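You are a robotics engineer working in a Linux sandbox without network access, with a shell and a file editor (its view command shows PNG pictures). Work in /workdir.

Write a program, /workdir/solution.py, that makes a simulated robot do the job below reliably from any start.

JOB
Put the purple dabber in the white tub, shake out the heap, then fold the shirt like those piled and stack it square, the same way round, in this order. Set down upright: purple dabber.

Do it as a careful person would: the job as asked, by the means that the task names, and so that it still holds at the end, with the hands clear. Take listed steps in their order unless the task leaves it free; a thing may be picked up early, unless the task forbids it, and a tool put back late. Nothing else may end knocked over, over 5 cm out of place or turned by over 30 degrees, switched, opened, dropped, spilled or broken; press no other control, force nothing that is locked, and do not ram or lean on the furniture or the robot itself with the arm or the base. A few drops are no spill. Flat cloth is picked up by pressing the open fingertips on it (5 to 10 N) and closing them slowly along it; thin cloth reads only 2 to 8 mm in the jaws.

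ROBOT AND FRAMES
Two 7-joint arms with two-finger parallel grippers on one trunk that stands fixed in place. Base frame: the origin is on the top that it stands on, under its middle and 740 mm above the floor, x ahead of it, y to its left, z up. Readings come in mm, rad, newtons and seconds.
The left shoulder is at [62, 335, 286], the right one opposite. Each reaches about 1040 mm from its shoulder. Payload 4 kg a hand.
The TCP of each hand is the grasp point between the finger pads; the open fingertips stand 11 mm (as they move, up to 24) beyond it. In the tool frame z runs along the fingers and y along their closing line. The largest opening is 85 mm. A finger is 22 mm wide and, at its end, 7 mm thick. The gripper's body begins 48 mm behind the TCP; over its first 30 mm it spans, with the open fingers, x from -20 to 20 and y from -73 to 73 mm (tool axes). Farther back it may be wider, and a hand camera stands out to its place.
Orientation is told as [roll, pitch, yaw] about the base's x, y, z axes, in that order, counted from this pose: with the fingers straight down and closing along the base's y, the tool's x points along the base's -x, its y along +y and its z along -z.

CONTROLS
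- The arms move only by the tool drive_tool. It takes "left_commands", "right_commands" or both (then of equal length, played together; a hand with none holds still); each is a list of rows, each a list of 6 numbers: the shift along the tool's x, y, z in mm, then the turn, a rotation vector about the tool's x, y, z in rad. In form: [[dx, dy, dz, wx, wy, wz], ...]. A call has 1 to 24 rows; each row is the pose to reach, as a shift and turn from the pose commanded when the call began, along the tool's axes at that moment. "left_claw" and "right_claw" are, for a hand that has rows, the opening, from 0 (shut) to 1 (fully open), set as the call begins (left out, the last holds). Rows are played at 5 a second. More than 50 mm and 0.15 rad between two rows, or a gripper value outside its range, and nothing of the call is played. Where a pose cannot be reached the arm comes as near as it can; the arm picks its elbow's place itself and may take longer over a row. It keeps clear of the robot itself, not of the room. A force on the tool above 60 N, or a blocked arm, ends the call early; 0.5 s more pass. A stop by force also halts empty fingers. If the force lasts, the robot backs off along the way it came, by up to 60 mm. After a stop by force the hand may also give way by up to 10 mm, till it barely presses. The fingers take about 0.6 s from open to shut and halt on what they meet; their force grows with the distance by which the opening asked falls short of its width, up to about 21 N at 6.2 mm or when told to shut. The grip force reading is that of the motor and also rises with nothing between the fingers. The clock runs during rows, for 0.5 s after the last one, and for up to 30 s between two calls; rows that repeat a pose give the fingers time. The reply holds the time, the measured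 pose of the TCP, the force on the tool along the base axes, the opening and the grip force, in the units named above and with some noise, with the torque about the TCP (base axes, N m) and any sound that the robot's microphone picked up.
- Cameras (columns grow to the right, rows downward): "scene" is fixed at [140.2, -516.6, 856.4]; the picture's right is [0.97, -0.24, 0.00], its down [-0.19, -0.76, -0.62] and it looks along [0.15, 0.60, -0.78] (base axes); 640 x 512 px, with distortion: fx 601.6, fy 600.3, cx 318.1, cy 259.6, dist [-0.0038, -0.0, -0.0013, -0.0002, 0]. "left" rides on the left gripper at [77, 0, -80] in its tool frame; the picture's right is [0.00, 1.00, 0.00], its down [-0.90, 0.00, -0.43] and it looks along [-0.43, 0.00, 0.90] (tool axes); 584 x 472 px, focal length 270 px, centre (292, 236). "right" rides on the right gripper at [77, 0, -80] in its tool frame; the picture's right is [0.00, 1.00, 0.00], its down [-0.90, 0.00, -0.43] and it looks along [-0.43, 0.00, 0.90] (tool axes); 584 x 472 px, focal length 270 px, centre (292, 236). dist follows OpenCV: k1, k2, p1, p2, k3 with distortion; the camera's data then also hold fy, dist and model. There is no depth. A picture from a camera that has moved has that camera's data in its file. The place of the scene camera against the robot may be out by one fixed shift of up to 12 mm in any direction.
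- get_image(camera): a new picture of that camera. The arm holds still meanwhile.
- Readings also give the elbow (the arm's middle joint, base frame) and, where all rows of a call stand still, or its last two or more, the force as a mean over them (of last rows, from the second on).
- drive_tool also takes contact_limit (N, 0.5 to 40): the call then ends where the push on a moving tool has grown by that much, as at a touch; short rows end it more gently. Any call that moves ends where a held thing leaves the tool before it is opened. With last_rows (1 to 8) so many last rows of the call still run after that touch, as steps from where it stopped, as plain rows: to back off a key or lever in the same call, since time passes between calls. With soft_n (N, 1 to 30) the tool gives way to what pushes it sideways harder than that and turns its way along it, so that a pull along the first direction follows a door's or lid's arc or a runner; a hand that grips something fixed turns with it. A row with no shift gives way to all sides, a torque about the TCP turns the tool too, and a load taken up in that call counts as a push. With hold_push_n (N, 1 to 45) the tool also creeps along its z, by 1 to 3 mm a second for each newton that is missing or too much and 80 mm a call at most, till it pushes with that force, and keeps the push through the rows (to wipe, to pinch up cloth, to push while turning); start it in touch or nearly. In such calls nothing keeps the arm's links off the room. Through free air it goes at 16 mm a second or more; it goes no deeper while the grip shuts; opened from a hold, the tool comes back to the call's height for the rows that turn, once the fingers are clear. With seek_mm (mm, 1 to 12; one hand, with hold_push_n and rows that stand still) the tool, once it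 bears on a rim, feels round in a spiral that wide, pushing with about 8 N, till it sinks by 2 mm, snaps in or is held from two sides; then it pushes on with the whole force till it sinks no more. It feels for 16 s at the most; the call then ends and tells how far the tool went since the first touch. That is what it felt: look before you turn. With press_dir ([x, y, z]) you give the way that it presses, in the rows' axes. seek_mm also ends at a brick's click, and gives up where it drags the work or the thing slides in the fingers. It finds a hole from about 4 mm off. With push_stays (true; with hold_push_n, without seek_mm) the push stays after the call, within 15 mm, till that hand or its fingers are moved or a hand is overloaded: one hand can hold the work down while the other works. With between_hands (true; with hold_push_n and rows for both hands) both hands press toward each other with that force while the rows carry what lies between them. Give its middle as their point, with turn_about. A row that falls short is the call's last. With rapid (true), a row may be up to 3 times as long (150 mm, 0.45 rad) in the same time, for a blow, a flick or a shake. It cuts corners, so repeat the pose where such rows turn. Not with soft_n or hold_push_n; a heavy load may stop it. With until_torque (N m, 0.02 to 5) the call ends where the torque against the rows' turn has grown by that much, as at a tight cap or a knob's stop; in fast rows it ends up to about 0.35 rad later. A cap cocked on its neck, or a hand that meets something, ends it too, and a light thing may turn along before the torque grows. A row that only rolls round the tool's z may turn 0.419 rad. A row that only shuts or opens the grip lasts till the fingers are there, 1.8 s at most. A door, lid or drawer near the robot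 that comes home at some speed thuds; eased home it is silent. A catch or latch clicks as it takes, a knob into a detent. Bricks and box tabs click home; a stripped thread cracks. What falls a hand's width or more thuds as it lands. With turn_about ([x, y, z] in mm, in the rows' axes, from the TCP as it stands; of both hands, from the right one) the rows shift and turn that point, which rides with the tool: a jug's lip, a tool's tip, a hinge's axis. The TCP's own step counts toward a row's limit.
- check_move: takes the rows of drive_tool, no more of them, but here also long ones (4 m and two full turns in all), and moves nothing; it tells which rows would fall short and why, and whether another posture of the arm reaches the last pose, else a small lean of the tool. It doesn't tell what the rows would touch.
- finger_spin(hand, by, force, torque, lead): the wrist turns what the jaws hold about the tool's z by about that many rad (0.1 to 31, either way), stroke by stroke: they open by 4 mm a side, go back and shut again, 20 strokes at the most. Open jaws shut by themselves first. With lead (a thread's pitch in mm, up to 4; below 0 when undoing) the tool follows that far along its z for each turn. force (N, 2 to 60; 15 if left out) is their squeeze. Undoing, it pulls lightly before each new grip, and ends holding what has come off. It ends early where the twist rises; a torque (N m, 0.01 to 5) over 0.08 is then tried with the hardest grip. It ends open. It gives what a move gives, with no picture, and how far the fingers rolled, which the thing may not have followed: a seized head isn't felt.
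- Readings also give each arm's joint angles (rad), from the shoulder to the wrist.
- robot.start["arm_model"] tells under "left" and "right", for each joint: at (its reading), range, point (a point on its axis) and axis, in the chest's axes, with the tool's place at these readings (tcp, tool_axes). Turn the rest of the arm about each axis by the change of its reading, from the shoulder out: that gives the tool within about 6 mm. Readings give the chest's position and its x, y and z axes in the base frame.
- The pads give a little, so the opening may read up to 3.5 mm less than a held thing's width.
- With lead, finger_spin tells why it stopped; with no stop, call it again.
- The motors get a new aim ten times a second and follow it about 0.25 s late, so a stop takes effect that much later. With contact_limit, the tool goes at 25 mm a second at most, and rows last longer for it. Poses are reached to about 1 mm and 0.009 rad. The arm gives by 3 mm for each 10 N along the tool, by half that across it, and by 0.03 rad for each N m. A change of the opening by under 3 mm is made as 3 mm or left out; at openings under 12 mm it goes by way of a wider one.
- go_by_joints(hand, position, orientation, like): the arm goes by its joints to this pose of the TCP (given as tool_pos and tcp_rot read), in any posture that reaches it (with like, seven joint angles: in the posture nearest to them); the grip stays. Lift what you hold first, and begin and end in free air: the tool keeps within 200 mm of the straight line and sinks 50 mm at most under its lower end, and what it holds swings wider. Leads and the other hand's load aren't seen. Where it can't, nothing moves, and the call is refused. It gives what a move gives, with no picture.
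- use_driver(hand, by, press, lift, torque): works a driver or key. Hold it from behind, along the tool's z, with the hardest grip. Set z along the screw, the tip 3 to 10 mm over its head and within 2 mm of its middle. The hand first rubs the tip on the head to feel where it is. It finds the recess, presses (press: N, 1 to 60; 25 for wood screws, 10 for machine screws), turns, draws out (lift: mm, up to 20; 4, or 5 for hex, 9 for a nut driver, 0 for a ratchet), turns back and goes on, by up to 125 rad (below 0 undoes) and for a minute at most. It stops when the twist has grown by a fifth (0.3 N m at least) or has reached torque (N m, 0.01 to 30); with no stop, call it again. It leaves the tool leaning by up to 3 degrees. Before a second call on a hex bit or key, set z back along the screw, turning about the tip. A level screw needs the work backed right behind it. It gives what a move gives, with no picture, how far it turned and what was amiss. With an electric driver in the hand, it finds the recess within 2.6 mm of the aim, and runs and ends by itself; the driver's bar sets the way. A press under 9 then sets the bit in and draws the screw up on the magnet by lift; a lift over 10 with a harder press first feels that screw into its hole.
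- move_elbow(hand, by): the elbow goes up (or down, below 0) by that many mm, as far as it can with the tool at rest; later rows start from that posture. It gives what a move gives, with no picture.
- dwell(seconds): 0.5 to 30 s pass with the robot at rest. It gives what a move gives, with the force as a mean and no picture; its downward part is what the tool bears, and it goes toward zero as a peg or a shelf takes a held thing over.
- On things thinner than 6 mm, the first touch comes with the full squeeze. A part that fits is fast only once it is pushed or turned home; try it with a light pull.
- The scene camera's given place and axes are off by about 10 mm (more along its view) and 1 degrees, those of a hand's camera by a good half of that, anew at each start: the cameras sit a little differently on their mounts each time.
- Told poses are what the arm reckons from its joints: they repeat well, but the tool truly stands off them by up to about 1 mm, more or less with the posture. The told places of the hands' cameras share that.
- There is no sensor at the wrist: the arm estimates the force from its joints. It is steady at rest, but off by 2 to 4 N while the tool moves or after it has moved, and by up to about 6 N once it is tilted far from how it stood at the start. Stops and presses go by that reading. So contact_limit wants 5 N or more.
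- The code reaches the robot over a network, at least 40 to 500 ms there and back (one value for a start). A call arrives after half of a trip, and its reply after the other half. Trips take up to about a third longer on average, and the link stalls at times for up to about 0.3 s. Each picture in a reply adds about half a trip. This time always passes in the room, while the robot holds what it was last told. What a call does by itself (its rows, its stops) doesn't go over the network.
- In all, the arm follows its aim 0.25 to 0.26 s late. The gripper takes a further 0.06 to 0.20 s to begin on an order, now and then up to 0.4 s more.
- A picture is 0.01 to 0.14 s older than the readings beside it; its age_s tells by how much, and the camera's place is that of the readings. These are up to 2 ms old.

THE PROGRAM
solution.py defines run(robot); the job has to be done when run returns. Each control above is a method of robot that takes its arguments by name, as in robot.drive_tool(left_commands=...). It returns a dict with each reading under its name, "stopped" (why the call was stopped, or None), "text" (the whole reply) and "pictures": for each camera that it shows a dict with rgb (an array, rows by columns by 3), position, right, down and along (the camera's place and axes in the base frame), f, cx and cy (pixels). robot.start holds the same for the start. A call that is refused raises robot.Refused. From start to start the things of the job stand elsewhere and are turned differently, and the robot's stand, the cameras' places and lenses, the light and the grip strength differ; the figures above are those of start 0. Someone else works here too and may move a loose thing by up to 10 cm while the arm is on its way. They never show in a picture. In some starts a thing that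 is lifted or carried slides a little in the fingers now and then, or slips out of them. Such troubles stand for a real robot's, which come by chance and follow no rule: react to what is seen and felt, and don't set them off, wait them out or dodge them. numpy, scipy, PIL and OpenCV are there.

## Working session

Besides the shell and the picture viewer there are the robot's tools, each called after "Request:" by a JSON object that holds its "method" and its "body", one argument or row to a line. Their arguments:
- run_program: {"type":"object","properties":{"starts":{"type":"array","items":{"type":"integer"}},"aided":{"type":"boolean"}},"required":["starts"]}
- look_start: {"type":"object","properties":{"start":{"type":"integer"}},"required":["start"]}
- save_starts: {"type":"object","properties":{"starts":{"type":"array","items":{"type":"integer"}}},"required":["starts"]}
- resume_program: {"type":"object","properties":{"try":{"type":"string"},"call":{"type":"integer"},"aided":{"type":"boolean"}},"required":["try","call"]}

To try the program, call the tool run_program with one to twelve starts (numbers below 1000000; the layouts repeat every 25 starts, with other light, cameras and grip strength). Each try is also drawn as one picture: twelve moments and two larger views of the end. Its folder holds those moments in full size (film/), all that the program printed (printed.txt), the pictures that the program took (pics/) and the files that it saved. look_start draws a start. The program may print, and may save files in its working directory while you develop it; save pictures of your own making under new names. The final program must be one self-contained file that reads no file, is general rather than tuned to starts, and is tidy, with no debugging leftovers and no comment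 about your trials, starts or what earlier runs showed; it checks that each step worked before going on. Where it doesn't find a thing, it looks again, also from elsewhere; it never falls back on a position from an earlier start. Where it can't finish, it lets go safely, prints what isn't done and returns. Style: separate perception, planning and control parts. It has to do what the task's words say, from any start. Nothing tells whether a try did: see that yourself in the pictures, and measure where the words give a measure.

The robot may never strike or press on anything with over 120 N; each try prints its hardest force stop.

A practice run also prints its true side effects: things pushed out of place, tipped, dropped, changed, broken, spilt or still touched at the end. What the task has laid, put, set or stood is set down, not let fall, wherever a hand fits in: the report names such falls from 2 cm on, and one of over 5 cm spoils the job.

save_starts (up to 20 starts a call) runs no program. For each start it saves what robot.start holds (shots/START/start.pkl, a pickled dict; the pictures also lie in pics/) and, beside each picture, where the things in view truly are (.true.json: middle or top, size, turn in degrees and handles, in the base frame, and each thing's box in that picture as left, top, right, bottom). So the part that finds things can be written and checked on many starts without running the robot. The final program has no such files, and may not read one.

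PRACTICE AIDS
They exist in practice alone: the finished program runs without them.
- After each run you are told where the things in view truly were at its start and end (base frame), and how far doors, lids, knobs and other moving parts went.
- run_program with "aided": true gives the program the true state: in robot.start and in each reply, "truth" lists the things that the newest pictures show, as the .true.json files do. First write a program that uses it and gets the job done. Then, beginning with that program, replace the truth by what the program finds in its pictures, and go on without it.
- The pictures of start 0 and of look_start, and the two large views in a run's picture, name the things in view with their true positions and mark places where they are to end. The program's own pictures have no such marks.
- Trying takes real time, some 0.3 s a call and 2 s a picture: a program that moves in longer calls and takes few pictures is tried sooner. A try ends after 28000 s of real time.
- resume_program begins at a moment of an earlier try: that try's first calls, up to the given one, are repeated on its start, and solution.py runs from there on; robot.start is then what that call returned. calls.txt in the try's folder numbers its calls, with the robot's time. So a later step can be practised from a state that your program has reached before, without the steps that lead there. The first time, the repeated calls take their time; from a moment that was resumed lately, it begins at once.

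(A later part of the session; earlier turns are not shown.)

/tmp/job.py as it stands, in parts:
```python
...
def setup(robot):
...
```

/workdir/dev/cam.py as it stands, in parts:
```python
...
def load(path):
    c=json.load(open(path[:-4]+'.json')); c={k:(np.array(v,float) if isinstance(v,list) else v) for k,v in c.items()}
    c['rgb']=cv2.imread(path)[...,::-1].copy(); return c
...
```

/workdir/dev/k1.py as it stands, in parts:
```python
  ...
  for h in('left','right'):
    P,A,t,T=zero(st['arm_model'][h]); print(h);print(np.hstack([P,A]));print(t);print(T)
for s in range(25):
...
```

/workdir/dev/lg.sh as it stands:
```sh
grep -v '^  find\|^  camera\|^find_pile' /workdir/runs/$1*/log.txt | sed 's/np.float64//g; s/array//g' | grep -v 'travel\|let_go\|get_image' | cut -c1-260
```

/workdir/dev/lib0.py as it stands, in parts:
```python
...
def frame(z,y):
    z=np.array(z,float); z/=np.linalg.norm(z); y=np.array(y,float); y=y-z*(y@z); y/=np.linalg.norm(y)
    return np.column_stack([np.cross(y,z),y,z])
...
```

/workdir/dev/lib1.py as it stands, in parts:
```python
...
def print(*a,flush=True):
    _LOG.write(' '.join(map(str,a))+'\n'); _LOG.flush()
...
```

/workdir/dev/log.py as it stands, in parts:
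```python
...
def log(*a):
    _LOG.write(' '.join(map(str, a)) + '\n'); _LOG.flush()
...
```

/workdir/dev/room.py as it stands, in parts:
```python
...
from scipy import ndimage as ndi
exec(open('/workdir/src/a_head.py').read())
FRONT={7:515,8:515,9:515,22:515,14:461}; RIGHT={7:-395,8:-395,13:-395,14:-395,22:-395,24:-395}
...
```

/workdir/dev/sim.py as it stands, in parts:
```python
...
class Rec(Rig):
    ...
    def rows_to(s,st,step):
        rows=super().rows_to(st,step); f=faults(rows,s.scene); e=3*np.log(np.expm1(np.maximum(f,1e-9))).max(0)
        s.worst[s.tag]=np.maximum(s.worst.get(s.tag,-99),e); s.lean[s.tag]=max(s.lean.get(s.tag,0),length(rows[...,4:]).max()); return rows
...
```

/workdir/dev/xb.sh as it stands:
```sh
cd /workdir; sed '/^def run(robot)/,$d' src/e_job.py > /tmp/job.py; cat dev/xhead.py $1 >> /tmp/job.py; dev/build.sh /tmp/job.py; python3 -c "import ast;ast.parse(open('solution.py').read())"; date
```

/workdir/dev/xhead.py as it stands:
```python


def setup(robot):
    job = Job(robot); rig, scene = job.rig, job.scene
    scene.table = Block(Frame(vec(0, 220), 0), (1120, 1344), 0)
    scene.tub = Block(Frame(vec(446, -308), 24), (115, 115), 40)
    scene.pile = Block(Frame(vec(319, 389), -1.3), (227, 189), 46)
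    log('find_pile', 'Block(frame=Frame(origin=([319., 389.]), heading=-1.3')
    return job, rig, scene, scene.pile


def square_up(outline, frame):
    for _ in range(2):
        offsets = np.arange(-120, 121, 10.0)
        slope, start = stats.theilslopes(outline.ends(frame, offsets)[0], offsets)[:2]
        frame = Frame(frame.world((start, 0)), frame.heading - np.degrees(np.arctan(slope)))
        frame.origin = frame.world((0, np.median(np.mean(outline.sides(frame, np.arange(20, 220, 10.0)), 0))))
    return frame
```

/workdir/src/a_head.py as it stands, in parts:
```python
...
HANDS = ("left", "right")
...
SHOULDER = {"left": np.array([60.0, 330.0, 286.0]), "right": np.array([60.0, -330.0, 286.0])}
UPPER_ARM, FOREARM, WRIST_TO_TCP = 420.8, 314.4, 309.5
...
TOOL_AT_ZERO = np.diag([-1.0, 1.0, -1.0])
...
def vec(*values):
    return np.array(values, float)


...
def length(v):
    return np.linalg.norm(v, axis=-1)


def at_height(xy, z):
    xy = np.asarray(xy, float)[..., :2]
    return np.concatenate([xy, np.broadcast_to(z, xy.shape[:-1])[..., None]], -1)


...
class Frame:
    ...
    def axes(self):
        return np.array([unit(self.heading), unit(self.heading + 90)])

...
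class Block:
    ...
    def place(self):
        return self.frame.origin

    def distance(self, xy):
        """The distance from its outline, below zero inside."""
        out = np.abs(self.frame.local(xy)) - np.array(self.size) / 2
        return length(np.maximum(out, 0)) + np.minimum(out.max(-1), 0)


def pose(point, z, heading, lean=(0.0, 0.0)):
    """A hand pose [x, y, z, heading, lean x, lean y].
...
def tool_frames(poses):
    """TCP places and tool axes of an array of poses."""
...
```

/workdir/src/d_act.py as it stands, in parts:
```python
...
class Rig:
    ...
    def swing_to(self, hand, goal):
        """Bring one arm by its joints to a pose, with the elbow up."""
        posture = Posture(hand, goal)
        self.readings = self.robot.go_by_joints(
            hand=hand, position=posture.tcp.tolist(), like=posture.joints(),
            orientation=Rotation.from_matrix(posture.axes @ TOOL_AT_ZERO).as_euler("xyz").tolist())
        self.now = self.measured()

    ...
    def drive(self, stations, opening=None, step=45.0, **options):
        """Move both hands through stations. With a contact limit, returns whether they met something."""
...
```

View /workdir/viz/s.png

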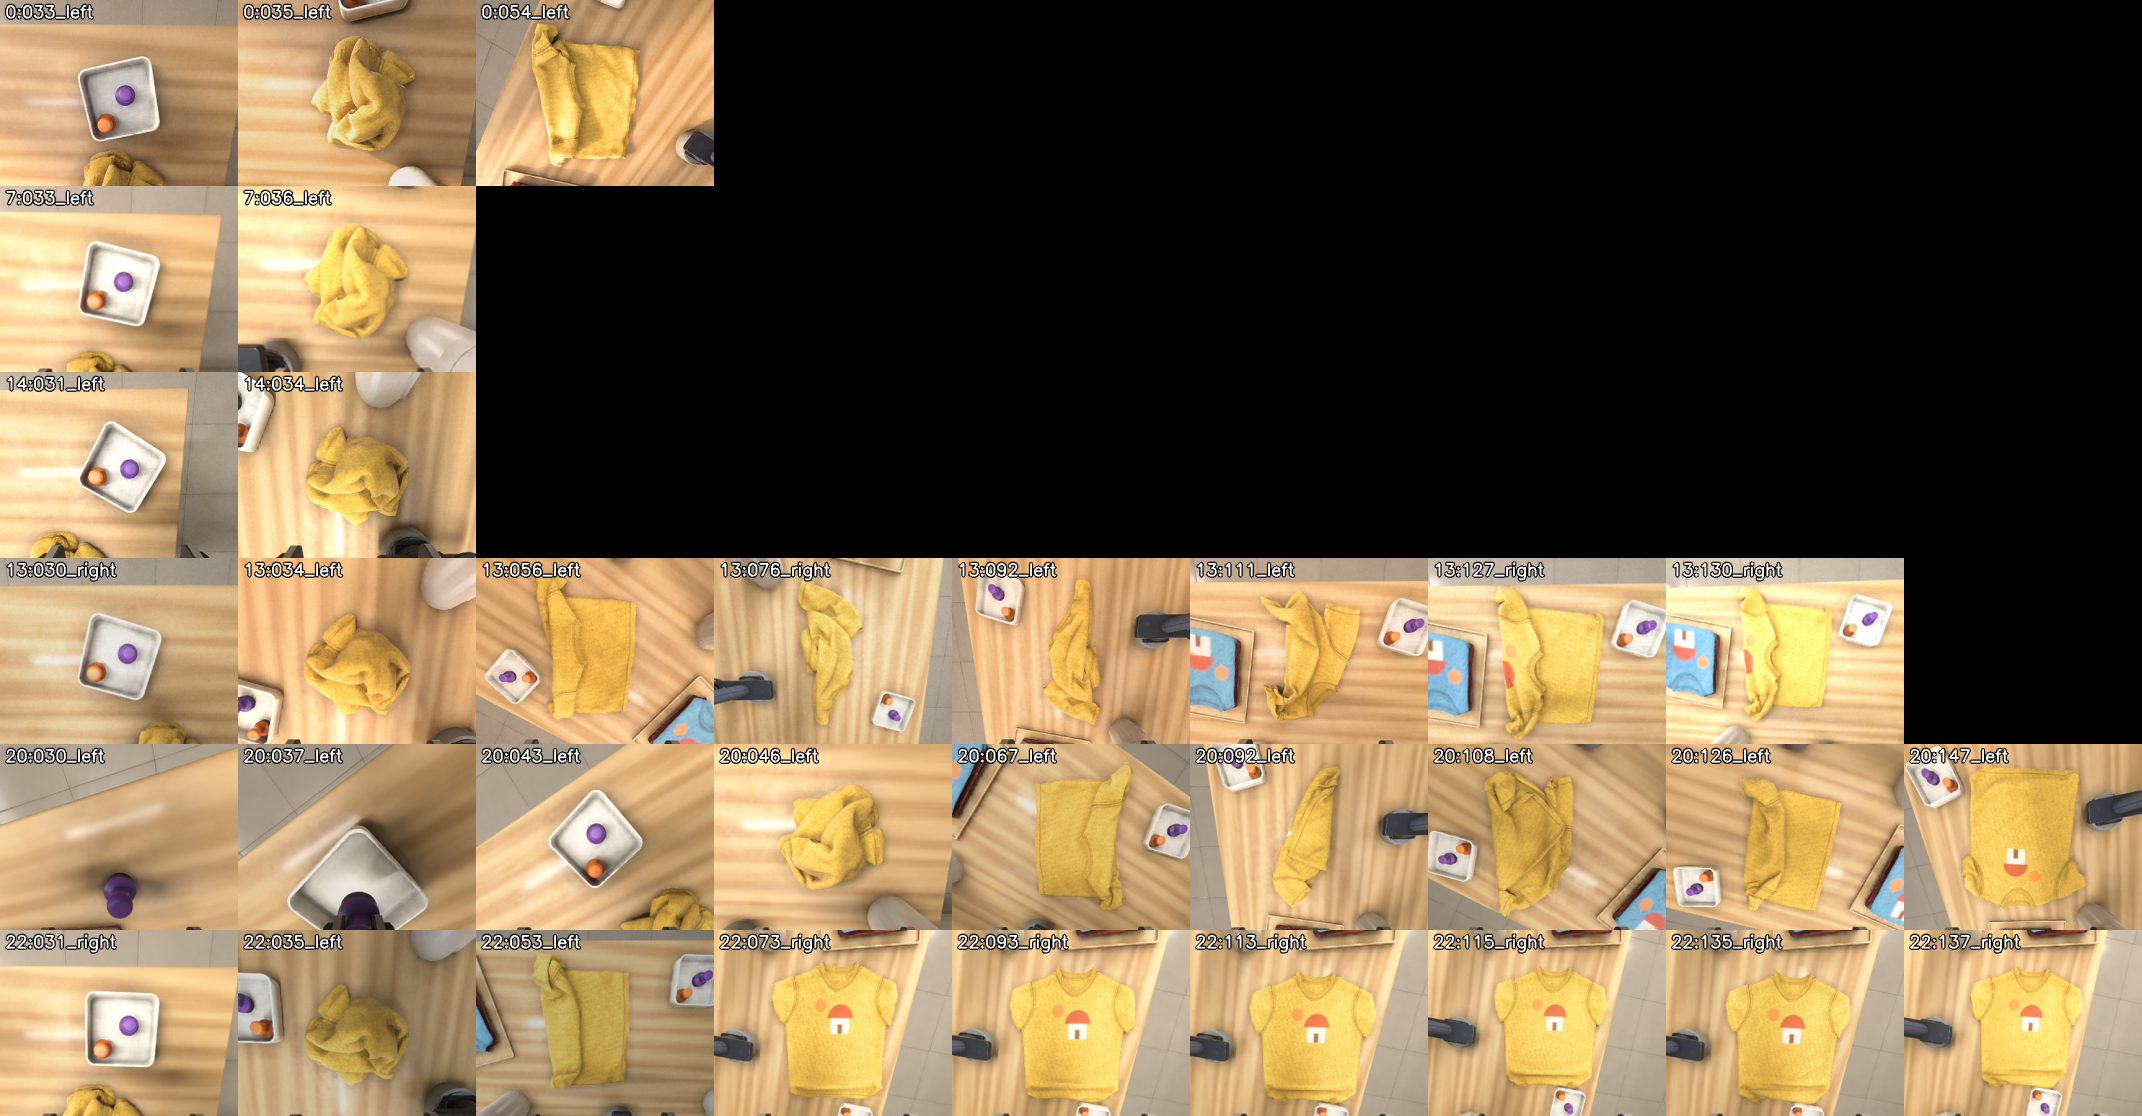

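```bash
cd /workdir; for s in 13 20; do echo == $s; grep -B4 -A7 '^trouble an arm' runs/026_start$s/log.txt | grep -v '^   truth' | cut -c1-330 | head -14; grep 'plan_hem_hang' runs/026_start$s/log.txt | head -1 | cut -c1-520; done; echo; grep 'plan_hem_hang' runs/026_start22/log.txt | cut -c1-520; grep ^survey runs/026_start22/log.txt | sed 's/np.float64//g; s/array//g' | cut -c1-500
```

```text
== 13
#45 travel<pinch<hang_by_hem t=111.5 (841s cpu 9) L(126 102 114) w35.6 F(2 -1 0) e32 R(362 227 113) w36.9 F(0 0 -0) e54  
#46 pinch<hang_by_hem<shake_out t=114.5 (848s cpu 9) L(126 101 26) w36.0 F(0 0 8) e154 R(362 229 25) w36.9 F(-0 1 4) e87  
#47 set_jaws<pinch<hang_by_hem t=120.1 (898s cpu 9) L(128 100 27) w4.0 F(3 -2 10) e152 R(362 228 26) w4.0 F(-1 -1 5) e88  
#48 carry<stretch_and_shake<hang_by_hem t=122.0 (916s cpu 9) L(146 66 122) w3.6 F(1 0 -2) e190 R(383 184 144) w4.0 F(1 -0 -1) e93  ['left hand out of reach, approached as far as the arm can: row 4 (row 4: the arm would meet the other arm; short by 23.0 mm and 0.0 rad)']
trouble an arm fell short of its pose
#49 set_jaws<put_down<shake_out t=123.1 (930s cpu 9) L(146 66 122) w42.0 F(1 0 -1) e188 R(383 184 144) w3.6 F(1 -0 -1) e93  
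#50 put_down<shake_out<fold_and_stack t=128.4 (982s cpu 10) L(401 571 220) w41.6 F(1 -3 0) e89 R(352 165 581) w3.6 F(0 -0 -1) e52  
#51 put_down<shake_out<fold_and_stack t=132.5 (1014s cpu 10) L(401 604 221) w41.6 F(0 1 -1) e94 R(260 211 478) w3.6 F(0 -1 -1) e82  
#52 put_down<shake_out<fold_and_stack t=136.5 (1091s cpu 11) L(400 259 222) w41.6 F(0 1 -1) e70 R(210 -115 54) w3.6 F(0 0 -0) e93  
#53 set_jaws<let_go<put_down t=137.7 (1113s cpu 11) L(400 260 222) w41.6 F(0 1 -1) e70 R(210 -115 54) w41.6 F(0 0 -0) e94  
#54 let_go<put_down<shake_out t=138.6 (1116s cpu 11) L(401 259 222) w41.6 F(0 1 -1) e71 R(209 -115 124) w41.6 F(-0 0 -2) e100  
#55 travel<look<locate t=141.4 (1119s cpu 11) L(401 456 221) w85.2 F(0 -2 1) e73 R(239 15 473) w84.8 F(1 -1 -0) e57  
--
#61 raise_elbows<travel<pinch<hang_by_corners t=154.9 (1141s cpu 14) L(165 276 159) w42.0 F(2 1 0) e238 R(208 -130 138) w42.0 F(0 -0 -1) e60  
  plan_hem_hang 4.2s -> Hang(cost=(58.610692151816764), hold=Hold(side=1, turns=([-135., -45.])), station=([[126., 105., 0., 73., -2., -7.], [361., 228., 0., 163., 0., -0.]]), way=[([ 244., 166., 0., -242., 265., 0.]), ([ 257., 140., 60., -242., 265., 0.]), ([ 322., 16., 500., -242., 265., 0.]), ([272., 256., 520., 260., 265., 0.])], place=Frame(origin=([ 200., -150.]), heading=80))
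== 20
#56 carry<stretch_and_shake<hang_by_hem t=157.0 (1085s cpu 13) L(201 265 543) w2.8 F(2 0 0) e61 R(448 162 543) w3.6 F(-2 -0 0) e56  
#57 carry<stretch_and_shake<hang_by_hem t=158.1 (1100s cpu 13) L(196 268 543) w2.8 F(2 0 -1) e11 R(453 160 544) w3.6 F(-4 1 1) e56  
#58 stretch_and_shake<hang_by_hem<shake_out t=160.8 (1136s cpu 13) L(196 268 543) w2.8 F(3 -0 -1) e28 R(452 160 543) w3.6 F(-3 -1 1) e55  
#59 carry<hang_by_hem<shake_out t=165.9 (1187s cpu 13) L(87 -53 88) w2.8 F(2 -0 -1) e127 R(347 -131 97) w3.6 F(-2 -0 0) e15  ['right hand out of reach, approached as far as the arm can: row 18 (row 18: joint 3, 7 at its end (1 is at the shoulder); short by 14.0 mm and 0.017 rad)']
trouble an arm fell short of its pose
#60 set_jaws<put_down<shake_out t=167.4 (1199s cpu 13) L(86 -53 88) w41.7 F(0 -0 -1) e127 R(348 -130 98) w3.6 F(-0 -1 -0) e16  
#61 put_down<shake_out<fold_and_stack t=173.2 (1238s cpu 14) L(401 342 224) w41.7 F(1 -1 -0) e64 R(337 -42 583) w3.6 F(-2 -3 0) e38  
#62 put_down<shake_out<fold_and_stack t=178.2 (1267s cpu 14) L(403 583 224) w41.7 F(0 0 1) e77 R(318 183 543) w3.6 F(0 -1 0) e62  
#63 put_down<shake_out<fold_and_stack t=182.5 (1293s cpu 14) L(401 236 224) w41.7 F(1 0 -1) e76 R(210 -131 54) w3.6 F(-1 -1 1) e92  
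#64 set_jaws<let_go<put_down t=184.0 (1302s cpu 14) L(401 236 224) w41.7 F(1 0 -1) e76 R(210 -131 55) w42.3 F(-1 -1 1) e92  
#65 let_go<put_down<shake_out t=185.3 (1306s cpu 14) L(401 236 224) w41.7 F(0 0 -1) e76 R(210 -131 124) w42.3 F(0 -0 0) e88  
#66 travel<look<locate t=189.3 (1309s cpu 14) L(268 107 473) w85.1 F(1 0 0) e46 R(399 -334 224) w84.8 F(-1 -1 0) e108  
  plan_hem_hang 4.6s -> Hang(cost=(26.93453074729656), hold=Hold(side=-1, turns=([-225., 45.])), station=([[ 379., 178., 0., -190., -5., 1.], [ 148., 47., 0., 75., 0., 0.]]), way=[([ 263., 113., 0., -240., 265., 0.]), ([ 278., 86., 60., -240., 265., 0.]), ([ 347., -35., 500., -240., 265., 0.]), ([331., 217., 520., 250., 265., 0.])], place=Frame(origin=([ 190., -170.]), heading=70))

  plan_hem_hang 3.6s -> Hang(cost=(16.049873368430898), hold=Hold(side=1, turns=([ 45., 135.])), station=([[415., 2., 0., 45., 0., -0.], [150., 0., 0., 135., 0., -0.]]), way=[([283., 1., 0., -90., 264., 0.]), ([282., 31., 60., -90., 264., 0.]), ([281., 171., 500., -90., 264., 0.]), ([248., 286., 520., 280., 264., 0.])], place=Frame(origin=([ 320., -120.]), heading=100))
  plan_hem_hang 3.7s -> Hang(cost=(16.516723710470753), hold=Hold(side=1, turns=([ 45., 135.])), station=([[ 458., -65., 0., 56., 0., 0.], [ 186., -120., 0., 146., -10., 8.]]), way=[([322., -92., 0., -79., 277., 0.]), ([316., -63., 60., -79., 275., 0.]), ([289., 74., 500., -79., 275., 0.]), ([248., 286., 520., 280., 275., 0.])], place=Frame(origin=([ 320., -120.]), heading=100))
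  plan_hem_hang 3.5s -> Hang(cost=(16.85432189489673), hold=Hold(side=1, turns=([ 45., 135.])), station=([[ 456., -71., 0., 56., 0., 0.], [ 178., -127., 0., 146., -14., 11.]]), way=[([317., -99., 0., -79., 284., 0.]), ([311., -69., 60., -79., 275., 0.]), ([283., 68., 500., -79., 275., 0.]), ([248., 286., 520., 280., 275., 0.])], place=Frame(origin=([ 320., -120.]), heading=100))
  plan_hem_hang 4.1s -> Hang(cost=(16.81958852958421), hold=Hold(side=1, turns=([ 45., 135.])), station=([[ 456., -82., 0., 56., 0., 0.], [ 195., -131., 0., 146., -13., 11.]]), way=[([ 326., -107., 0., -79., 266., 0.]), ([320., -77., 60., -79., 266., 0.]), ([294., 61., 500., -79., 266., 0.]), ([248., 286., 520., 280., 266., 0.])], place=Frame(origin=([ 320., -120.]), heading=100))
survey Scene(table=Block(frame=Frame(origin=([  0., 256.]), heading=0), size=((1016.0), (1312.0)), top=0, cut=False), tub=Block(frame=Frame(origin=([ 400., -196.]), heading=88), size=(115.0, 115.0), top=40.0, cut=np.False_), other_dabber=None, pile=Block(frame=Frame(origin=([321., 465.]), heading=17.286014556884766), size=(230.07884216308594, 192.1419219970703), top=46.0, cut=False), caution=0.0) Dabber(place=([386., 262.]), lying=None, cut=False) [ 199. -152.]
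```

```bash
cd /workdir/dev; cat > r1.py <<'E'
import json,glob,re,sys,pickle
exec(open('/workdir/src/a_head.py').read())
np.set_printoptions(precision=0,suppress=True,linewidth=200)
def seg(a,b,c,d):
    t=np.linspace(0,1,25)[:,None]; return spatial.distance.cdist(a+t*(b-a),c+t*(d-c)).min()
for f in sorted(glob.glob('/workdir/runs/026_*/log.txt')):
    raw=[json.loads(l) for l in open(f.replace('log','raw'))]
    L=[l for l in open(f) if l.startswith('#') and ' t=' in l]
    prev=None
    for i,l in enumerate(L):
        if 'out of reach' not in l: continue
        P={}
        for h,p,r,e,j in raw[2*i:2*i+2]:
            R=Rotation.from_euler('xyz',r).as_matrix()@TOOL_AT_ZERO; p=np.array(p); w=p-R[:,2]*WRIST_TO_TCP
            P[h]=dict(col=(at_height(SHOULDER[h],0.),SHOULDER[h]),up=(SHOULDER[h],np.array(e)),fore=(np.array(e),w),hand=(w,p),cam=(p+R@vec(80,0,-85),p+R@vec(58,0,-165)),j=np.degrees(j),w=w)
        who=re.search(r"'(\w+) hand out",l).group(1); oth='left' if who=='right' else 'right'
        d=sorted((seg(*P[who][a],*P[oth][b]),a,b) for a in('up','fore','hand','cam') for b in('col','up','fore','hand','cam'))[:2]
        own=min((seg(*P[who][a],*P[who][b]),a,b) for a in('hand','cam') for b in('col','up'))
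        print(f.split('/')[3][9:],l.split()[0],who,re.findall(r'row \d+: ([^;]*)',l)[0][-22:],[(round(x),a,b) for x,a,b in d],'own',round(own[0]),own[1:],'span',round(length(P[who]['w']-SHOULDER[who])),'j',P[who]['j'])
S=pickle.load(open('/workdir/shots/0/start.pkl','rb'))['arm_model']
for h in HANDS: print(h,[np.degrees(j['range']).round() for j in S[h]['joints']] if 'joints' in S[h] else S[h])
E
python3 r1.py 2>&1 | cut -c1-900
```

```text
0 #53 right uld meet the other arm [(119, 'fore', 'up'), (119, 'hand', 'up')] own 300 ('hand', 'up') span 713 j [ 70.  73. -33.  27.  19. 107. -31.]
0 #55 right uld meet the other arm [(120, 'hand', 'col'), (130, 'fore', 'up')] own 299 ('hand', 'up') span 714 j [ 70.  73. -33.  27.  19. 107. -31.]
1 #23 left uld meet the other arm [(124, 'hand', 'up'), (124, 'hand', 'col')] own 315 ('hand', 'up') span 606 j [ 81.  35. -12.  69.  20.  72. -96.]
1 #24 left uld meet the other arm [(123, 'hand', 'up'), (123, 'hand', 'col')] own 315 ('hand', 'up') span 606 j [ 81.  35. -12.  69.  20.  72. -96.]
1 #25 left uld meet the other arm [(120, 'hand', 'col'), (121, 'hand', 'up')] own 315 ('hand', 'up') span 593 j [ 79.  33. -13.  73.  18.  67. -97.]
Traceback (most recent call last):
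  File "/workdir/dev/r1.py", line 19, in <module>
    print(f.split('/')[3][9:],l.split()[0],who,re.findall(r'row \d+: ([^;]*)',l)[0][-22:],[(round(x),a,b) for x,a,b in d],'own',round(own[0]),own[1:],'span',round(length(P[who]['w']-SHOULDER[who])),'j',P[who]['j'])
                                               ~~~~~~~~~~~~~~~~~~~~~~~~~~~~~~~~~^^^
IndexError: list index out of range
```

```bash
cd /workdir/dev; sed -i "s/re.findall(r'row \\\\d+: (\[^;\]\*)',l)\[0\]/(re.findall(r'row \\\\d+: ([^;]*)',l)+['?'])[0]/" r1.py; python3 r1.py 2>&1 | cut -c1-700 | tail -n +6
```

```text
10 #64 right ? [(289, 'hand', 'cam'), (316, 'up', 'fore')] own 279 ('hand', 'up') span 393 j [-174.  -28. -145.  117.  -23.   42.  -40.]
13 #48 left uld meet the other arm [(118, 'fore', 'fore'), (120, 'hand', 'fore')] own 220 ('cam', 'col') span 327 j [ 129.   32.   77.  131.  -38.   49. -100.]
13 #59 left (1 is at the shoulder) [(208, 'cam', 'cam'), (211, 'fore', 'fore')] own 118 ('hand', 'col') span 297 j [176. -40.  99. 137.  32.  78. -32.]
13 #60 left ? [(209, 'cam', 'cam'), (212, 'fore', 'fore')] own 118 ('hand', 'col') span 297 j [176. -40.  99. 137.  32.  78. -32.]
13 #62 left (1 is at the shoulder) [(211, 'cam', 'cam'), (213, 'fore', 'fore')] own 116 ('hand', 'col') span 297 j [175. -42.  97. 137.  32.  79. -34.]
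13 #63 left ? [(211, 'cam', 'cam'), (214, 'fore', 'fore')] own 116 ('hand', 'col') span 297 j [175. -42.  97. 137.  32.  79. -34.]
13 #64 left (1 is at the shoulder) [(211, 'cam', 'cam'), (214, 'fore', 'fore')] own 117 ('hand', 'col') span 297 j [175. -45.  95. 137.  33.  80. -37.]
14 #36 left uld meet the other arm [(116, 'fore', 'fore'), (119, 'hand', 'fore')] own 181 ('hand', 'col') span 289 j [ 65.  13.   5. 137.  -8.  45. -53.]
14 #38 left uld meet the other arm [(111, 'fore', 'fore'), (111, 'hand', 'fore')] own 181 ('hand', 'col') span 302 j [ 65.   9.   5. 134.  -7.  51. -54.]
20 #59 right (1 is at the shoulder) [(148, 'cam', 'cam'), (164, 'up', 'fore')] own 244 ('hand', 'up') span 330 j [-148.  -21. -176.  129.  -11.   22.  175.]
4 #52 left uld meet the other arm [(106, 'fore', 'fore'), (106, 'hand', 'fore')] own 286 ('hand', 'col') span 445 j [-79. -46. -98. 106. -24.  81.  30.]
7 #38 left uld meet the other arm [(116, 'fore', 'fore'), (116, 'hand', 'fore')] own 194 ('hand', 'col') span 302 j [ 48.   9. -12. 134.  -4.  49. -54.]
7 #39 left uld meet the other arm [(114, 'fore', 'fore'), (114, 'hand', 'fore')] own 193 ('hand', 'col') span 305 j [ 48.   8. -12. 133.  -5.  50. -54.]
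7 #40 left uld meet the other arm [(114, 'fore', 'fore'), (114, 'hand', 'fore')] own 193 ('hand', 'col') span 305 j [ 48.   8. -12. 133.  -5.  50. -54.]
7 #42 left uld meet the other arm [(118, 'fore', 'fore'), (118, 'hand', 'fore')] own 193 ('hand', 'col') span 307 j [ 48.   7. -12. 133.  -5.  51. -54.]
left {'at': [0.31451, 0.40614, -0.37472, 1.37689, 0.14748, 1.38684, 2.45341], 'range': [[-3.05433, 3.05433], [-2.19911, 2.19911], [-3.05433, 3.05433], [0.03491, 2.53073], [-3.05433, 3.05433], [-2.04204, 2.04204], [-3.05433, 3.05433]], 'point': [[60.0, 330.0, -128.3], [61.7, 335.1, 0.0], [142.7, 315.5, 193.3], [217.8, 284.8, 387.5], [372.2, 149.6, 350.1], [452.5, 83.3, 330.7], [452.2, 83.3, 163.2]], 'axis': [[0.0, 0.0, -1.0], [0.3093, 0.951, 0.0], [0.3756, -0.1222, 0.9187], [0.6076, 0.781, -0.1446], [0.7591, -0.6245, -0.1837], [0.6353, 0.7723, -0.0001], [-0.0007, 0.0004, -1.0]], 'slides': [False, False, False, False, False, False, False], 'tcp': [452.1, 83.3, 21.2], 'tool_axes': [[-1.0, 0.000
right {'at': [2.03802, -0.78889, 1.41529, 1.73625, 0.77789, 1.56242, 2.44695], 'range': [[-3.05433, 3.05433], [-2.19911, 2.19911], [-3.05433, 3.05433], [0.03491, 2.53073], [-3.05433, 3.05433], [-2.04204, 2.04204], [-3.05433, 3.05433]], 'point': [[60.0, -330.0, -128.3], [64.8, -327.6, 0.0], [137.7, -458.0, 148.3], [202.1, -587.8, 301.0], [359.5, -451.0, 303.9], [440.8, -383.1, 303.1], [440.9, -383.0, 135.6]], 'axis': [[0.0, 0.0, 1.0], [-0.8928, -0.4504, 0.0], [-0.3196, 0.6335, -0.7047], [-0.4518, 0.5518, 0.701], [-0.7689, -0.6393, 0.0076], [-0.6393, 0.7689, -0.0011], [-0.0014, 0.0003, 1.0]], 'slides': [False, False, False, False, False, False, False], 'tcp': [441.1, -383.1, -6.4], 'tool_axes'
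```

```bash
cd /workdir; cat > dev/x4.py <<'E'


def run(robot):
    import pickle
    job, rig, scene, pile = setup(robot)
    rig.swing_to('left', pose((400, 300), 396, 0)); rig.swing_to('right', pose((400, -300), 396, 0))
    data = []
    real = robot.r
    class Rec:
        Refused = robot.Refused
        def drive_tool(s, **k):
            before = rig.readings; r = real.drive_tool(**k)
            keep = lambda d: {x: d[x] for x in d if x.startswith(('left', 'right', 'text', 'clock'))}
            data.append((k, keep(before), keep(r))); return r
    rig.robot = Rec()
    rng = np.random.default_rng(3)
    def both(l): return np.array([l, l * vec(1, -1, 1, -1, 1, -1)])
    goals = [pose((400, 300), 396, 0), pose((250, 150), 500, -20), pose((200, 560), 400, 60), pose((450, 200), 200, -90, (0, 20)),
             pose((180, 160), 220, 0, (15, 0)), pose((260, 330), 520, 80), pose((500, 500), 250, 30, (-20, 0)), pose((400, 300), 396, 0)]
    for single in (True, False):
        for g in goals:
            rows = rig.rows_to([both(g)], 45)
            try:
                if single:
                    for row in rows: rig.drive([row])
                    rig.drive([rig.now] * 5)
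                else: rig.drive(rows)
            except Interrupted as e: log(e, rig.readings['text'][-300:])
    pickle.dump((data, {k: v for k, v in robot.start.items() if k not in ('pictures', 'truth')}), open('data.pkl', 'wb'))
    for stations in ([[pose((400, 40), 396, 0), pose((400, -40), 396, 0)], both(goals[0])], [[pose((400, -100), 396, 0), pose((400, -700), 396, 0)]],
                     [[pose((400, -300), 396, 0), pose((400, -700), 396, 0)]], [[pose((900, 300), 396, 0), pose((400, -300), 396, 0)]]):
        (places, axes), (place, frame) = tool_frames(np.array(stations)), tool_frames(rig.now); o = {}
        for k, hand in enumerate(HANDS):
            o[hand + "_commands"] = np.c_[(places[:, k] - place[k]) @ frame[k], Rotation.from_matrix(frame[k].T @ axes[:, k]).as_rotvec()].tolist()
        t = time.time(); r = real.check_move(**o); log(round(time.time() - t, 1), {k: v for k, v in r.items() if k != 'truth'})
E
bash dev/xb.sh dev/x4.py
```

```text
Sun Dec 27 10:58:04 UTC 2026
```

Request:
{"method": "run_program", "body": {
  "starts": [5],
  "aided": true
}}

```text
start 5: the program ran to its end; ended at 119 s after 105 calls; force stops 0; side effects: none; picture: runs/029_start5/film.png
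truly, at the start (base frame, mm): purple dabber middle [441.0, 229.0, 25.0], turned 95.0 degrees; dabber tub top [449.0, -309.0, 4.0], turned 114.0 degrees; yellow painting shirt middle [204.0, -189.0, 32.0], its own corners (two of the hem, then the upper outer ends) [[228.0, -147.0, 1.0], [215.0, -211.0, 1.0], [207.0, -278.0, 1.0], [174.0, -123.0, 1.0]], the middle of its top edge [204.0, -231.0, 34.0], 19% lying open; white tub middle [449.0, -309.0, 20.0], turned 114.0 degrees; orange dabber middle [408.0, -293.0, 29.0], turned 114.0 degrees
truly, at the end (base frame, mm): purple dabber middle [441.0, 229.0, 25.0], turned 95.0 degrees; dabber tub top [449.0, -309.0, 4.0], turned 114.0 degrees; yellow painting shirt middle [204.0, -189.0, 32.0], its own corners (two of the hem, then the upper outer ends) [[228.0, -147.0, 1.0], [215.0, -211.0, 1.0], [207.0, -278.0, 1.0], [174.0, -123.0, 1.0]], the middle of its top edge [204.0, -231.0, 34.0], 19% lying open; orange dabber middle [408.0, -293.0, 29.0], turned 114.0 degrees; folded blue painting shirt middle [319.0, 386.0, 35.0], turned 89.0 degrees; white tub middle [449.0, -309.0, 20.0], turned 114.0 degrees; folded red painting shirt middle [312.0, 387.0, 14.0], turned 88.0 degrees; shirt tray middle [316.0, 385.0, 7.0], turned 88.0 degrees
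```

```bash
cd /workdir; cut -c1-700 runs/029_start5/log.txt; cat > dev/r2.py <<'E'
import pickle
exec(open('/workdir/src/a_head.py').read())
np.set_printoptions(precision=1,suppress=True,linewidth=200)
data,S=pickle.load(open('/workdir/runs/029_start5/data.pkl','rb'))
print(len(data))
for k,a,b in data:
    if len(k['left_commands'])>1: print(len(k['left_commands']),round(b['clock']-a['clock'],1),np.degrees(b['left_joint angles']),np.degrees(vec(*b['left_joint angles'])-a['left_joint angles']),np.degrees(b['right_joint angles'])[:3])
E
python3 dev/r2.py
```

```text
find_pile Block(frame=Frame(origin=([319., 389.]), heading=-1.3
#1 swing_to<run<run<<module> t=8.1 (9s cpu 0) L(400 300 420) w85.1 F(-1 1 0) e3 R(480 -367 280) w85.1 F(-0 0 0) e127  
#2 swing_to<run<run<<module> t=16.1 (18s cpu 0) L(400 300 420) w85.1 F(-1 1 0) e3 R(400 -300 420) w85.1 F(2 -0 -1) e4  
an arm fell short of its pose int 6 at its end (1 is at the shoulder); short by 10.0 mm and 0.035 rad)
left joints allow a turn about the tool's z of: [4.538, -1.745]
right joints allow a turn about the tool's z of: [1.745, -4.538]
chest position: [0.2, -0.1, 285.8]
chest axes: [[1.0, 0.0, 0.0], [0.0, 1.0, 0.0], [0.0, 0.0, 1.0]]
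an arm fell short of its pose int 6 at its end (1 is at the shoulder); short by 11.0 mm and 0.035 rad)
left joints allow a turn about the tool's z of: [4.538, -1.745]
right joints allow a turn about the tool's z of: [1.745, -4.538]
chest position: [0.2, -0.1, 285.8]
chest axes: [[1.0, 0.0, 0.0], [0.0, 1.0, 0.0], [0.0, 0.0, 1.0]]
1.7 {'stopped': None, 'text': 'left hand would fall short: row 1 (row 1: the arm would meet the other arm; short by 16.0 mm and 0.0 rad; another posture of the arm reaches the last pose)\nright hand would fall short: row 1 (row 1: the arm would meet the other arm; short by 11.0 mm and 0.0 rad; another posture of the arm reaches the last pose)', 'left hand would fall short': 'row 1 (row 1: the arm would meet the other arm; short by 16.0 mm and 0.0 rad; another posture of the arm reaches the last pose)', 'right hand would fall short': 'row 1 (row 1: the arm would meet the other arm; short by 11.0 mm and 0.0 rad; another posture of the arm reaches the last pose)', 'pictures': {}}
0.3 {'stopped': None, 'text': 'every row is in reach', 'every row is in reach': '', 'pictures': {}}
1.0 {'stopped': None, 'text': 'left hand would fall short: row 1 (row 1: joint 6 at its end (1 is at the shoulder); short by 161.0 mm and 0.0 rad; no clear posture reaches the last pose from here)', 'left hand would fall short': 'row 1 (row 1: joint 6 at its end (1 is at the shoulder); short by 161.0 mm and 0.0 rad; no clear posture reaches the last pose from here)', 'pictures': {}}
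0.7 {'stopped': None, 'text': 'left hand would fall short: row 1 (row 1: joint 6 at its end (1 is at the shoulder); short by 261.0 mm and 0.0 rad; no clear posture reaches the last pose from here)', 'left hand would fall short': 'row 1 (row 1: joint 6 at its end (1 is at the shoulder); short by 261.0 mm and 0.0 rad; no clear posture reaches the last pose from here)', 'pictures': {}}
99
5 1.5 [ 9.3  3.6  4.8 82.2 -0.2 94.2 -4.5] [0.  0.1 0.  0.  0.  0.  0. ] [6.5 3.5 1.9]
5 1.5 [ 26.5  -3.2 -14.9  69.   -0.8 114.1 -22.1] [-0.1  0.   0.2  0.1 -0.1  0.   0.1] [ 23.2  -3.7 -17.4]
5 1.6 [-10.8  -9.5  39.1  91.6   6.2  96.   -9.9] [ 0.1 -0.2 -0.2  0.2  0.2 -0.1 -0.1] [-8.8 -9.9 40.7]
5 1.6 [ 15.3  17.7  16.9 106.5 -29.1  60.3 106.2] [ 0.   0.   0.   0.   0.1  0.  -0.1] [15.7 17.8 17.7]
5 1.5 [ 47.1  -0.4   7.5 121.9  -9.8  70.5 -35.3] [ 0.   0.3 -0.1 -0.2  0.   0.2  0.1] [47.6 -0.5  8.4]
5 1.5 [ -9.9  11.6  21.5 104.5 -19.1  48.8  10.8] [ 0.  -0.1 -0.1  0.2  0.  -0.3  0.1] [-15.7  11.4  14.4]
5 1.5 [11.3  3.6  7.2 82.1 -0.6 94.4 -4.3] [-0.1  0.1  0.   0.  -0.2  0.1  0.1] [5.3 3.6 0.4]
6 2.5 [ 28.6  -3.1 -12.8  69.   -0.9 114.1 -21.9] [ 17.3  -6.7 -20.  -13.1  -0.3  19.7 -17.6] [ 22.1  -3.3 -18.6]
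11 3.5 [ -1.  -11.3  45.9  92.    7.8  95.9 -12.9] [-29.6  -8.2  58.7  23.    8.7 -18.2   9. ] [-8.9 -9.7 40.5]
22 5.7 [ 23.4  18.7  27.8 106.2 -32.9  62.6 110.1] [ 24.4  30.  -18.1  14.2 -40.7 -33.3 123. ] [15.6 17.6 17.3]
15 3.5 [ 58.5  -0.8  19.  122.1  -9.7  70.1 -35.4] [  35.1  -19.5   -8.8   15.9   23.2    7.4 -145.5] [47.8 -0.7  8.3]
13 5.1 [ 29.1 -12.3  18.   74.8   3.7 117.5 -86.4] [-29.4 -11.5  -1.  -47.3  13.4  47.4 -51. ] [  3.3 -11.    1.7]
9 2.6 [ -1.5  12.2  32.  104.4 -22.   50.2  14.1] [-30.6  24.5  14.   29.6 -25.7 -67.3 100.5] [-15.3  11.5  15.2]
7 2.0 [21.   3.2 17.4 82.6 -0.8 94.1 -3.6] [ 22.5  -9.  -14.6 -21.8  21.2  43.9 -17.7] [6.  3.4 1.1]
```

```bash
cd /workdir; cat > dev/r3.py <<'E'
import pickle
exec(open('/workdir/src/a_head.py').read())
np.set_printoptions(precision=2,suppress=True,linewidth=200)
data,S=pickle.load(open('/workdir/runs/029_start5/data.pkl','rb'))
def fk(h,q):
    M=S['arm_model'][h]; R=np.eye(3); t=np.zeros(3); pts=[]; ax=[]
    for k in range(7):
        p,a=np.array(M['point'][k]),np.array(M['axis'][k]); pts.append(R@p+t); ax.append(R@a)
        Q=Rotation.from_rotvec(a*(q[k]-M['at'][k])).as_matrix(); t=t+R@(p-Q@p); R=R@Q
    tcp=R@M['tcp']+t; J=np.vstack([np.cross(ax,tcp-np.array(pts)).T/1000,np.array(ax).T])
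    return tcp,R,J
if __name__=='__main__':
  for h in HANDS:
    q0=np.array(S['arm_model'][h]['at']); print(h,'start',np.degrees(q0))
    X=[];Y=[]
    for k,a,b in data:
        if len(k['left_commands'])>1: continue
        qa,qb=np.array(a[h+'_joint angles']),np.array(b[h+'_joint angles']); q=(qa+qb)/2
        J=fk(h,q)[2]; n=linalg.null_space(J)[:,0]; n*=np.sign(n[2])
        Y.append(n@(qb-qa)); X.append(np.r_[n,n*q])
        if h=='left' and len(Y)%3==0: print(np.degrees(q).round(),'null step',np.degrees(Y[-1]).round(2),'n',n,'to start',(n@(q0-q)).round(2),'to zero',(n@-q).round(2))
    X,Y=np.array(X),np.array(Y); print('rms',np.degrees(Y.std()),'mean',np.degrees(Y.mean()))
    Z=np.c_[X[:,:7],X[:,7:].sum(1)]; c=np.linalg.lstsq(Z,Y,rcond=None)[0]; print('gain',-c[7],'rest',np.degrees(-c[:7]/c[7]),'res',np.degrees((Y-Z@c).std()))
E
python3 dev/r3.py
```

```text
left start [ 35.35  27.01  -3.87  59.4    1.75  93.65 141.31]
[13. -0.  1. 81.  0. 99. -8.] null step -0.01 n [ 0.71 -0.02  0.71  0.02  0.   -0.   -0.  ] to start 0.19 to zero -0.2
[ 22.  -4.  -9.  75.  -0. 109. -16.] null step 0.02 n [ 0.74 -0.01  0.66  0.02  0.04 -0.   -0.07] to start 0.04 to zero -0.22
[ 17. -10. -12.  77.  -2. 112. -20.] null step -0.06 n [ 0.79  0.01  0.57  0.02  0.1  -0.01 -0.2 ] to start -0.2 to zero -0.18
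[  7. -17.   2.  88.   1. 110. -18.] null step -0.18 n [ 0.81 -0.02  0.44  0.01  0.14  0.   -0.34] to start -0.63 to zero -0.26
[ -1. -19.  18.  93.   6. 105. -15.] null step -0.23 n [ 0.81 -0.09  0.42  0.01  0.16  0.03 -0.37] to start -0.75 to zero -0.34
[ -9. -11.  36.  92.   7.  97. -11.] null step -0.13 n [ 0.79 -0.12  0.53  0.01  0.16  0.03 -0.25] to start -0.52 to zero -0.36
[ -6. -10.  36.  97.   4.  93.  -2.] null step -0.16 n [ 0.78 -0.11  0.56  0.01  0.14  0.02 -0.22] to start -0.47 to zero -0.35
[ -0.  -9.  33. 102.   1.  89.  10.] null step -0.08 n [ 0.77 -0.1   0.59  0.01  0.12  0.   -0.2 ] to start -0.41 to zero -0.34
[  5.  -7.  31. 105.  -3.  84.  24.] null step -0.03 n [ 0.75 -0.07  0.63  0.02  0.09 -0.01 -0.14] to start -0.31 to zero -0.36
[  9.  -3.  28. 108.  -8.  78.  40.] null step -0.11 n [ 0.73 -0.04  0.68  0.02  0.05 -0.01 -0.06] to start -0.19 to zero -0.42
[ 12.   2.  26. 109. -14.  73.  58.] null step -0.08 n [ 0.69 -0.01  0.72  0.02 -0.02  0.01  0.04] to start -0.06 to zero -0.55
[ 14.   8.  24. 109. -21.  68.  77.] null step 5.38 n [ 0.64  0.02  0.74  0.02 -0.1   0.05  0.13] to start -0.01 to zero -0.78
[ 16.  15.  20. 108. -27.  63.  97.] null step -0.22 n [ 0.59  0.03  0.75  0.02 -0.19  0.09  0.21] to start 0.0 to zero -1.02
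[ 19.  15.  18. 109. -26.  61.  93.] null step -0.17 n [ 0.59  0.03  0.74  0.02 -0.2   0.1   0.22] to start 0.01 to zero -1.03
[ 27.  10.  19. 113. -20.  61.  66.] null step -0.27 n [ 0.63  0.02  0.74  0.02 -0.14  0.06  0.17] to start -0.02 to zero -0.89
[ 34.   6.  19. 117. -15.  63.  37.] null step -0.16 n [ 0.67  0.    0.74  0.02 -0.07  0.02  0.1 ] to start -0.11 to zero -0.78
[ 40.   3.  15. 120. -11.  66.   8.] null step -0.15 n [ 0.69 -0.01  0.72  0.02 -0.03  0.01  0.05] to start -0.22 to zero -0.73
[ 45.   0.  11. 121. -10.  69. -21.] null step -0.17 n [ 0.7  -0.02  0.71  0.02  0.    0.    0.  ] to start -0.32 to zero -0.72
[ 45.  -5.   8. 118.  -7.  77. -44.] null step -0.28 n [ 0.73 -0.03  0.67  0.02  0.05 -0.01 -0.09] to start -0.58 to zero -0.76
[ 44. -11.  13. 110.  -3.  90. -59.] null step -0.43 n [ 0.77 -0.05  0.59  0.02  0.1  -0.01 -0.21] to start -1.06 to zero -0.96
[ 38. -14.  13.  98.   0. 101. -72.] null step -0.28 n [ 0.79 -0.06  0.53  0.01  0.12  0.   -0.28] to start -1.27 to zero -1.04
[ 34. -14.  16.  85.   3. 112. -82.] null step -0.55 n [ 0.81 -0.07  0.49  0.01  0.13  0.01 -0.29] to start -1.37 to zero -1.11
[ 18. -12.  12.  78.   3. 114. -78.] null step -0.31 n [ 0.81 -0.05  0.52  0.01  0.13  0.01 -0.24] to start -0.86 to zero -0.74
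[ 16.  -9.  24.  92.   2.  89. -50.] null step -0.17 n [ 0.77 -0.07  0.59  0.02  0.14  0.01 -0.18] to start -0.68 to zero -0.67
[ 12.   0.  35. 101.  -6.  66. -18.] null step 0.06 n [ 0.71 -0.02  0.71  0.02  0.01 -0.    0.  ] to start -0.21 to zero -0.61
[ -8.  10.  21. 104. -16.  51.   9.] null step 0.09 n [ 0.62  0.02  0.74  0.02 -0.19  0.04  0.19] to start 0.54 to zero -0.34
[ 2.  4. 16. 96. -4. 70. -1.] null step -0.15 n [ 0.68 -0.01  0.73  0.02 -0.05  0.    0.06] to start 0.28 to zero -0.26
[10.  3.  8. 85. -0. 91. -4.] null step -0.11 n [ 0.68 -0.02  0.73  0.02 -0.04  0.    0.05] to start 0.25 to zero -0.25
rms 2.527052211967807 mean -0.4895553080082032
gain 0.014085814667171341 rest [-5851.29  1554.17  4344.52 58990.25  2008.62  6002.47 -5122.78] res 2.242562752090385
right start [  38.65   25.71   65.24   92.8   -23.79   76.97 -150.22]
rms 3.7230180288316412 mean -0.5359649615564732
gain 0.04014612550939692 rest [-3108.4   1063.87  3235.11 -2308.4     67.11  2517.64 -3248.15] res 3.4015829699646383
```

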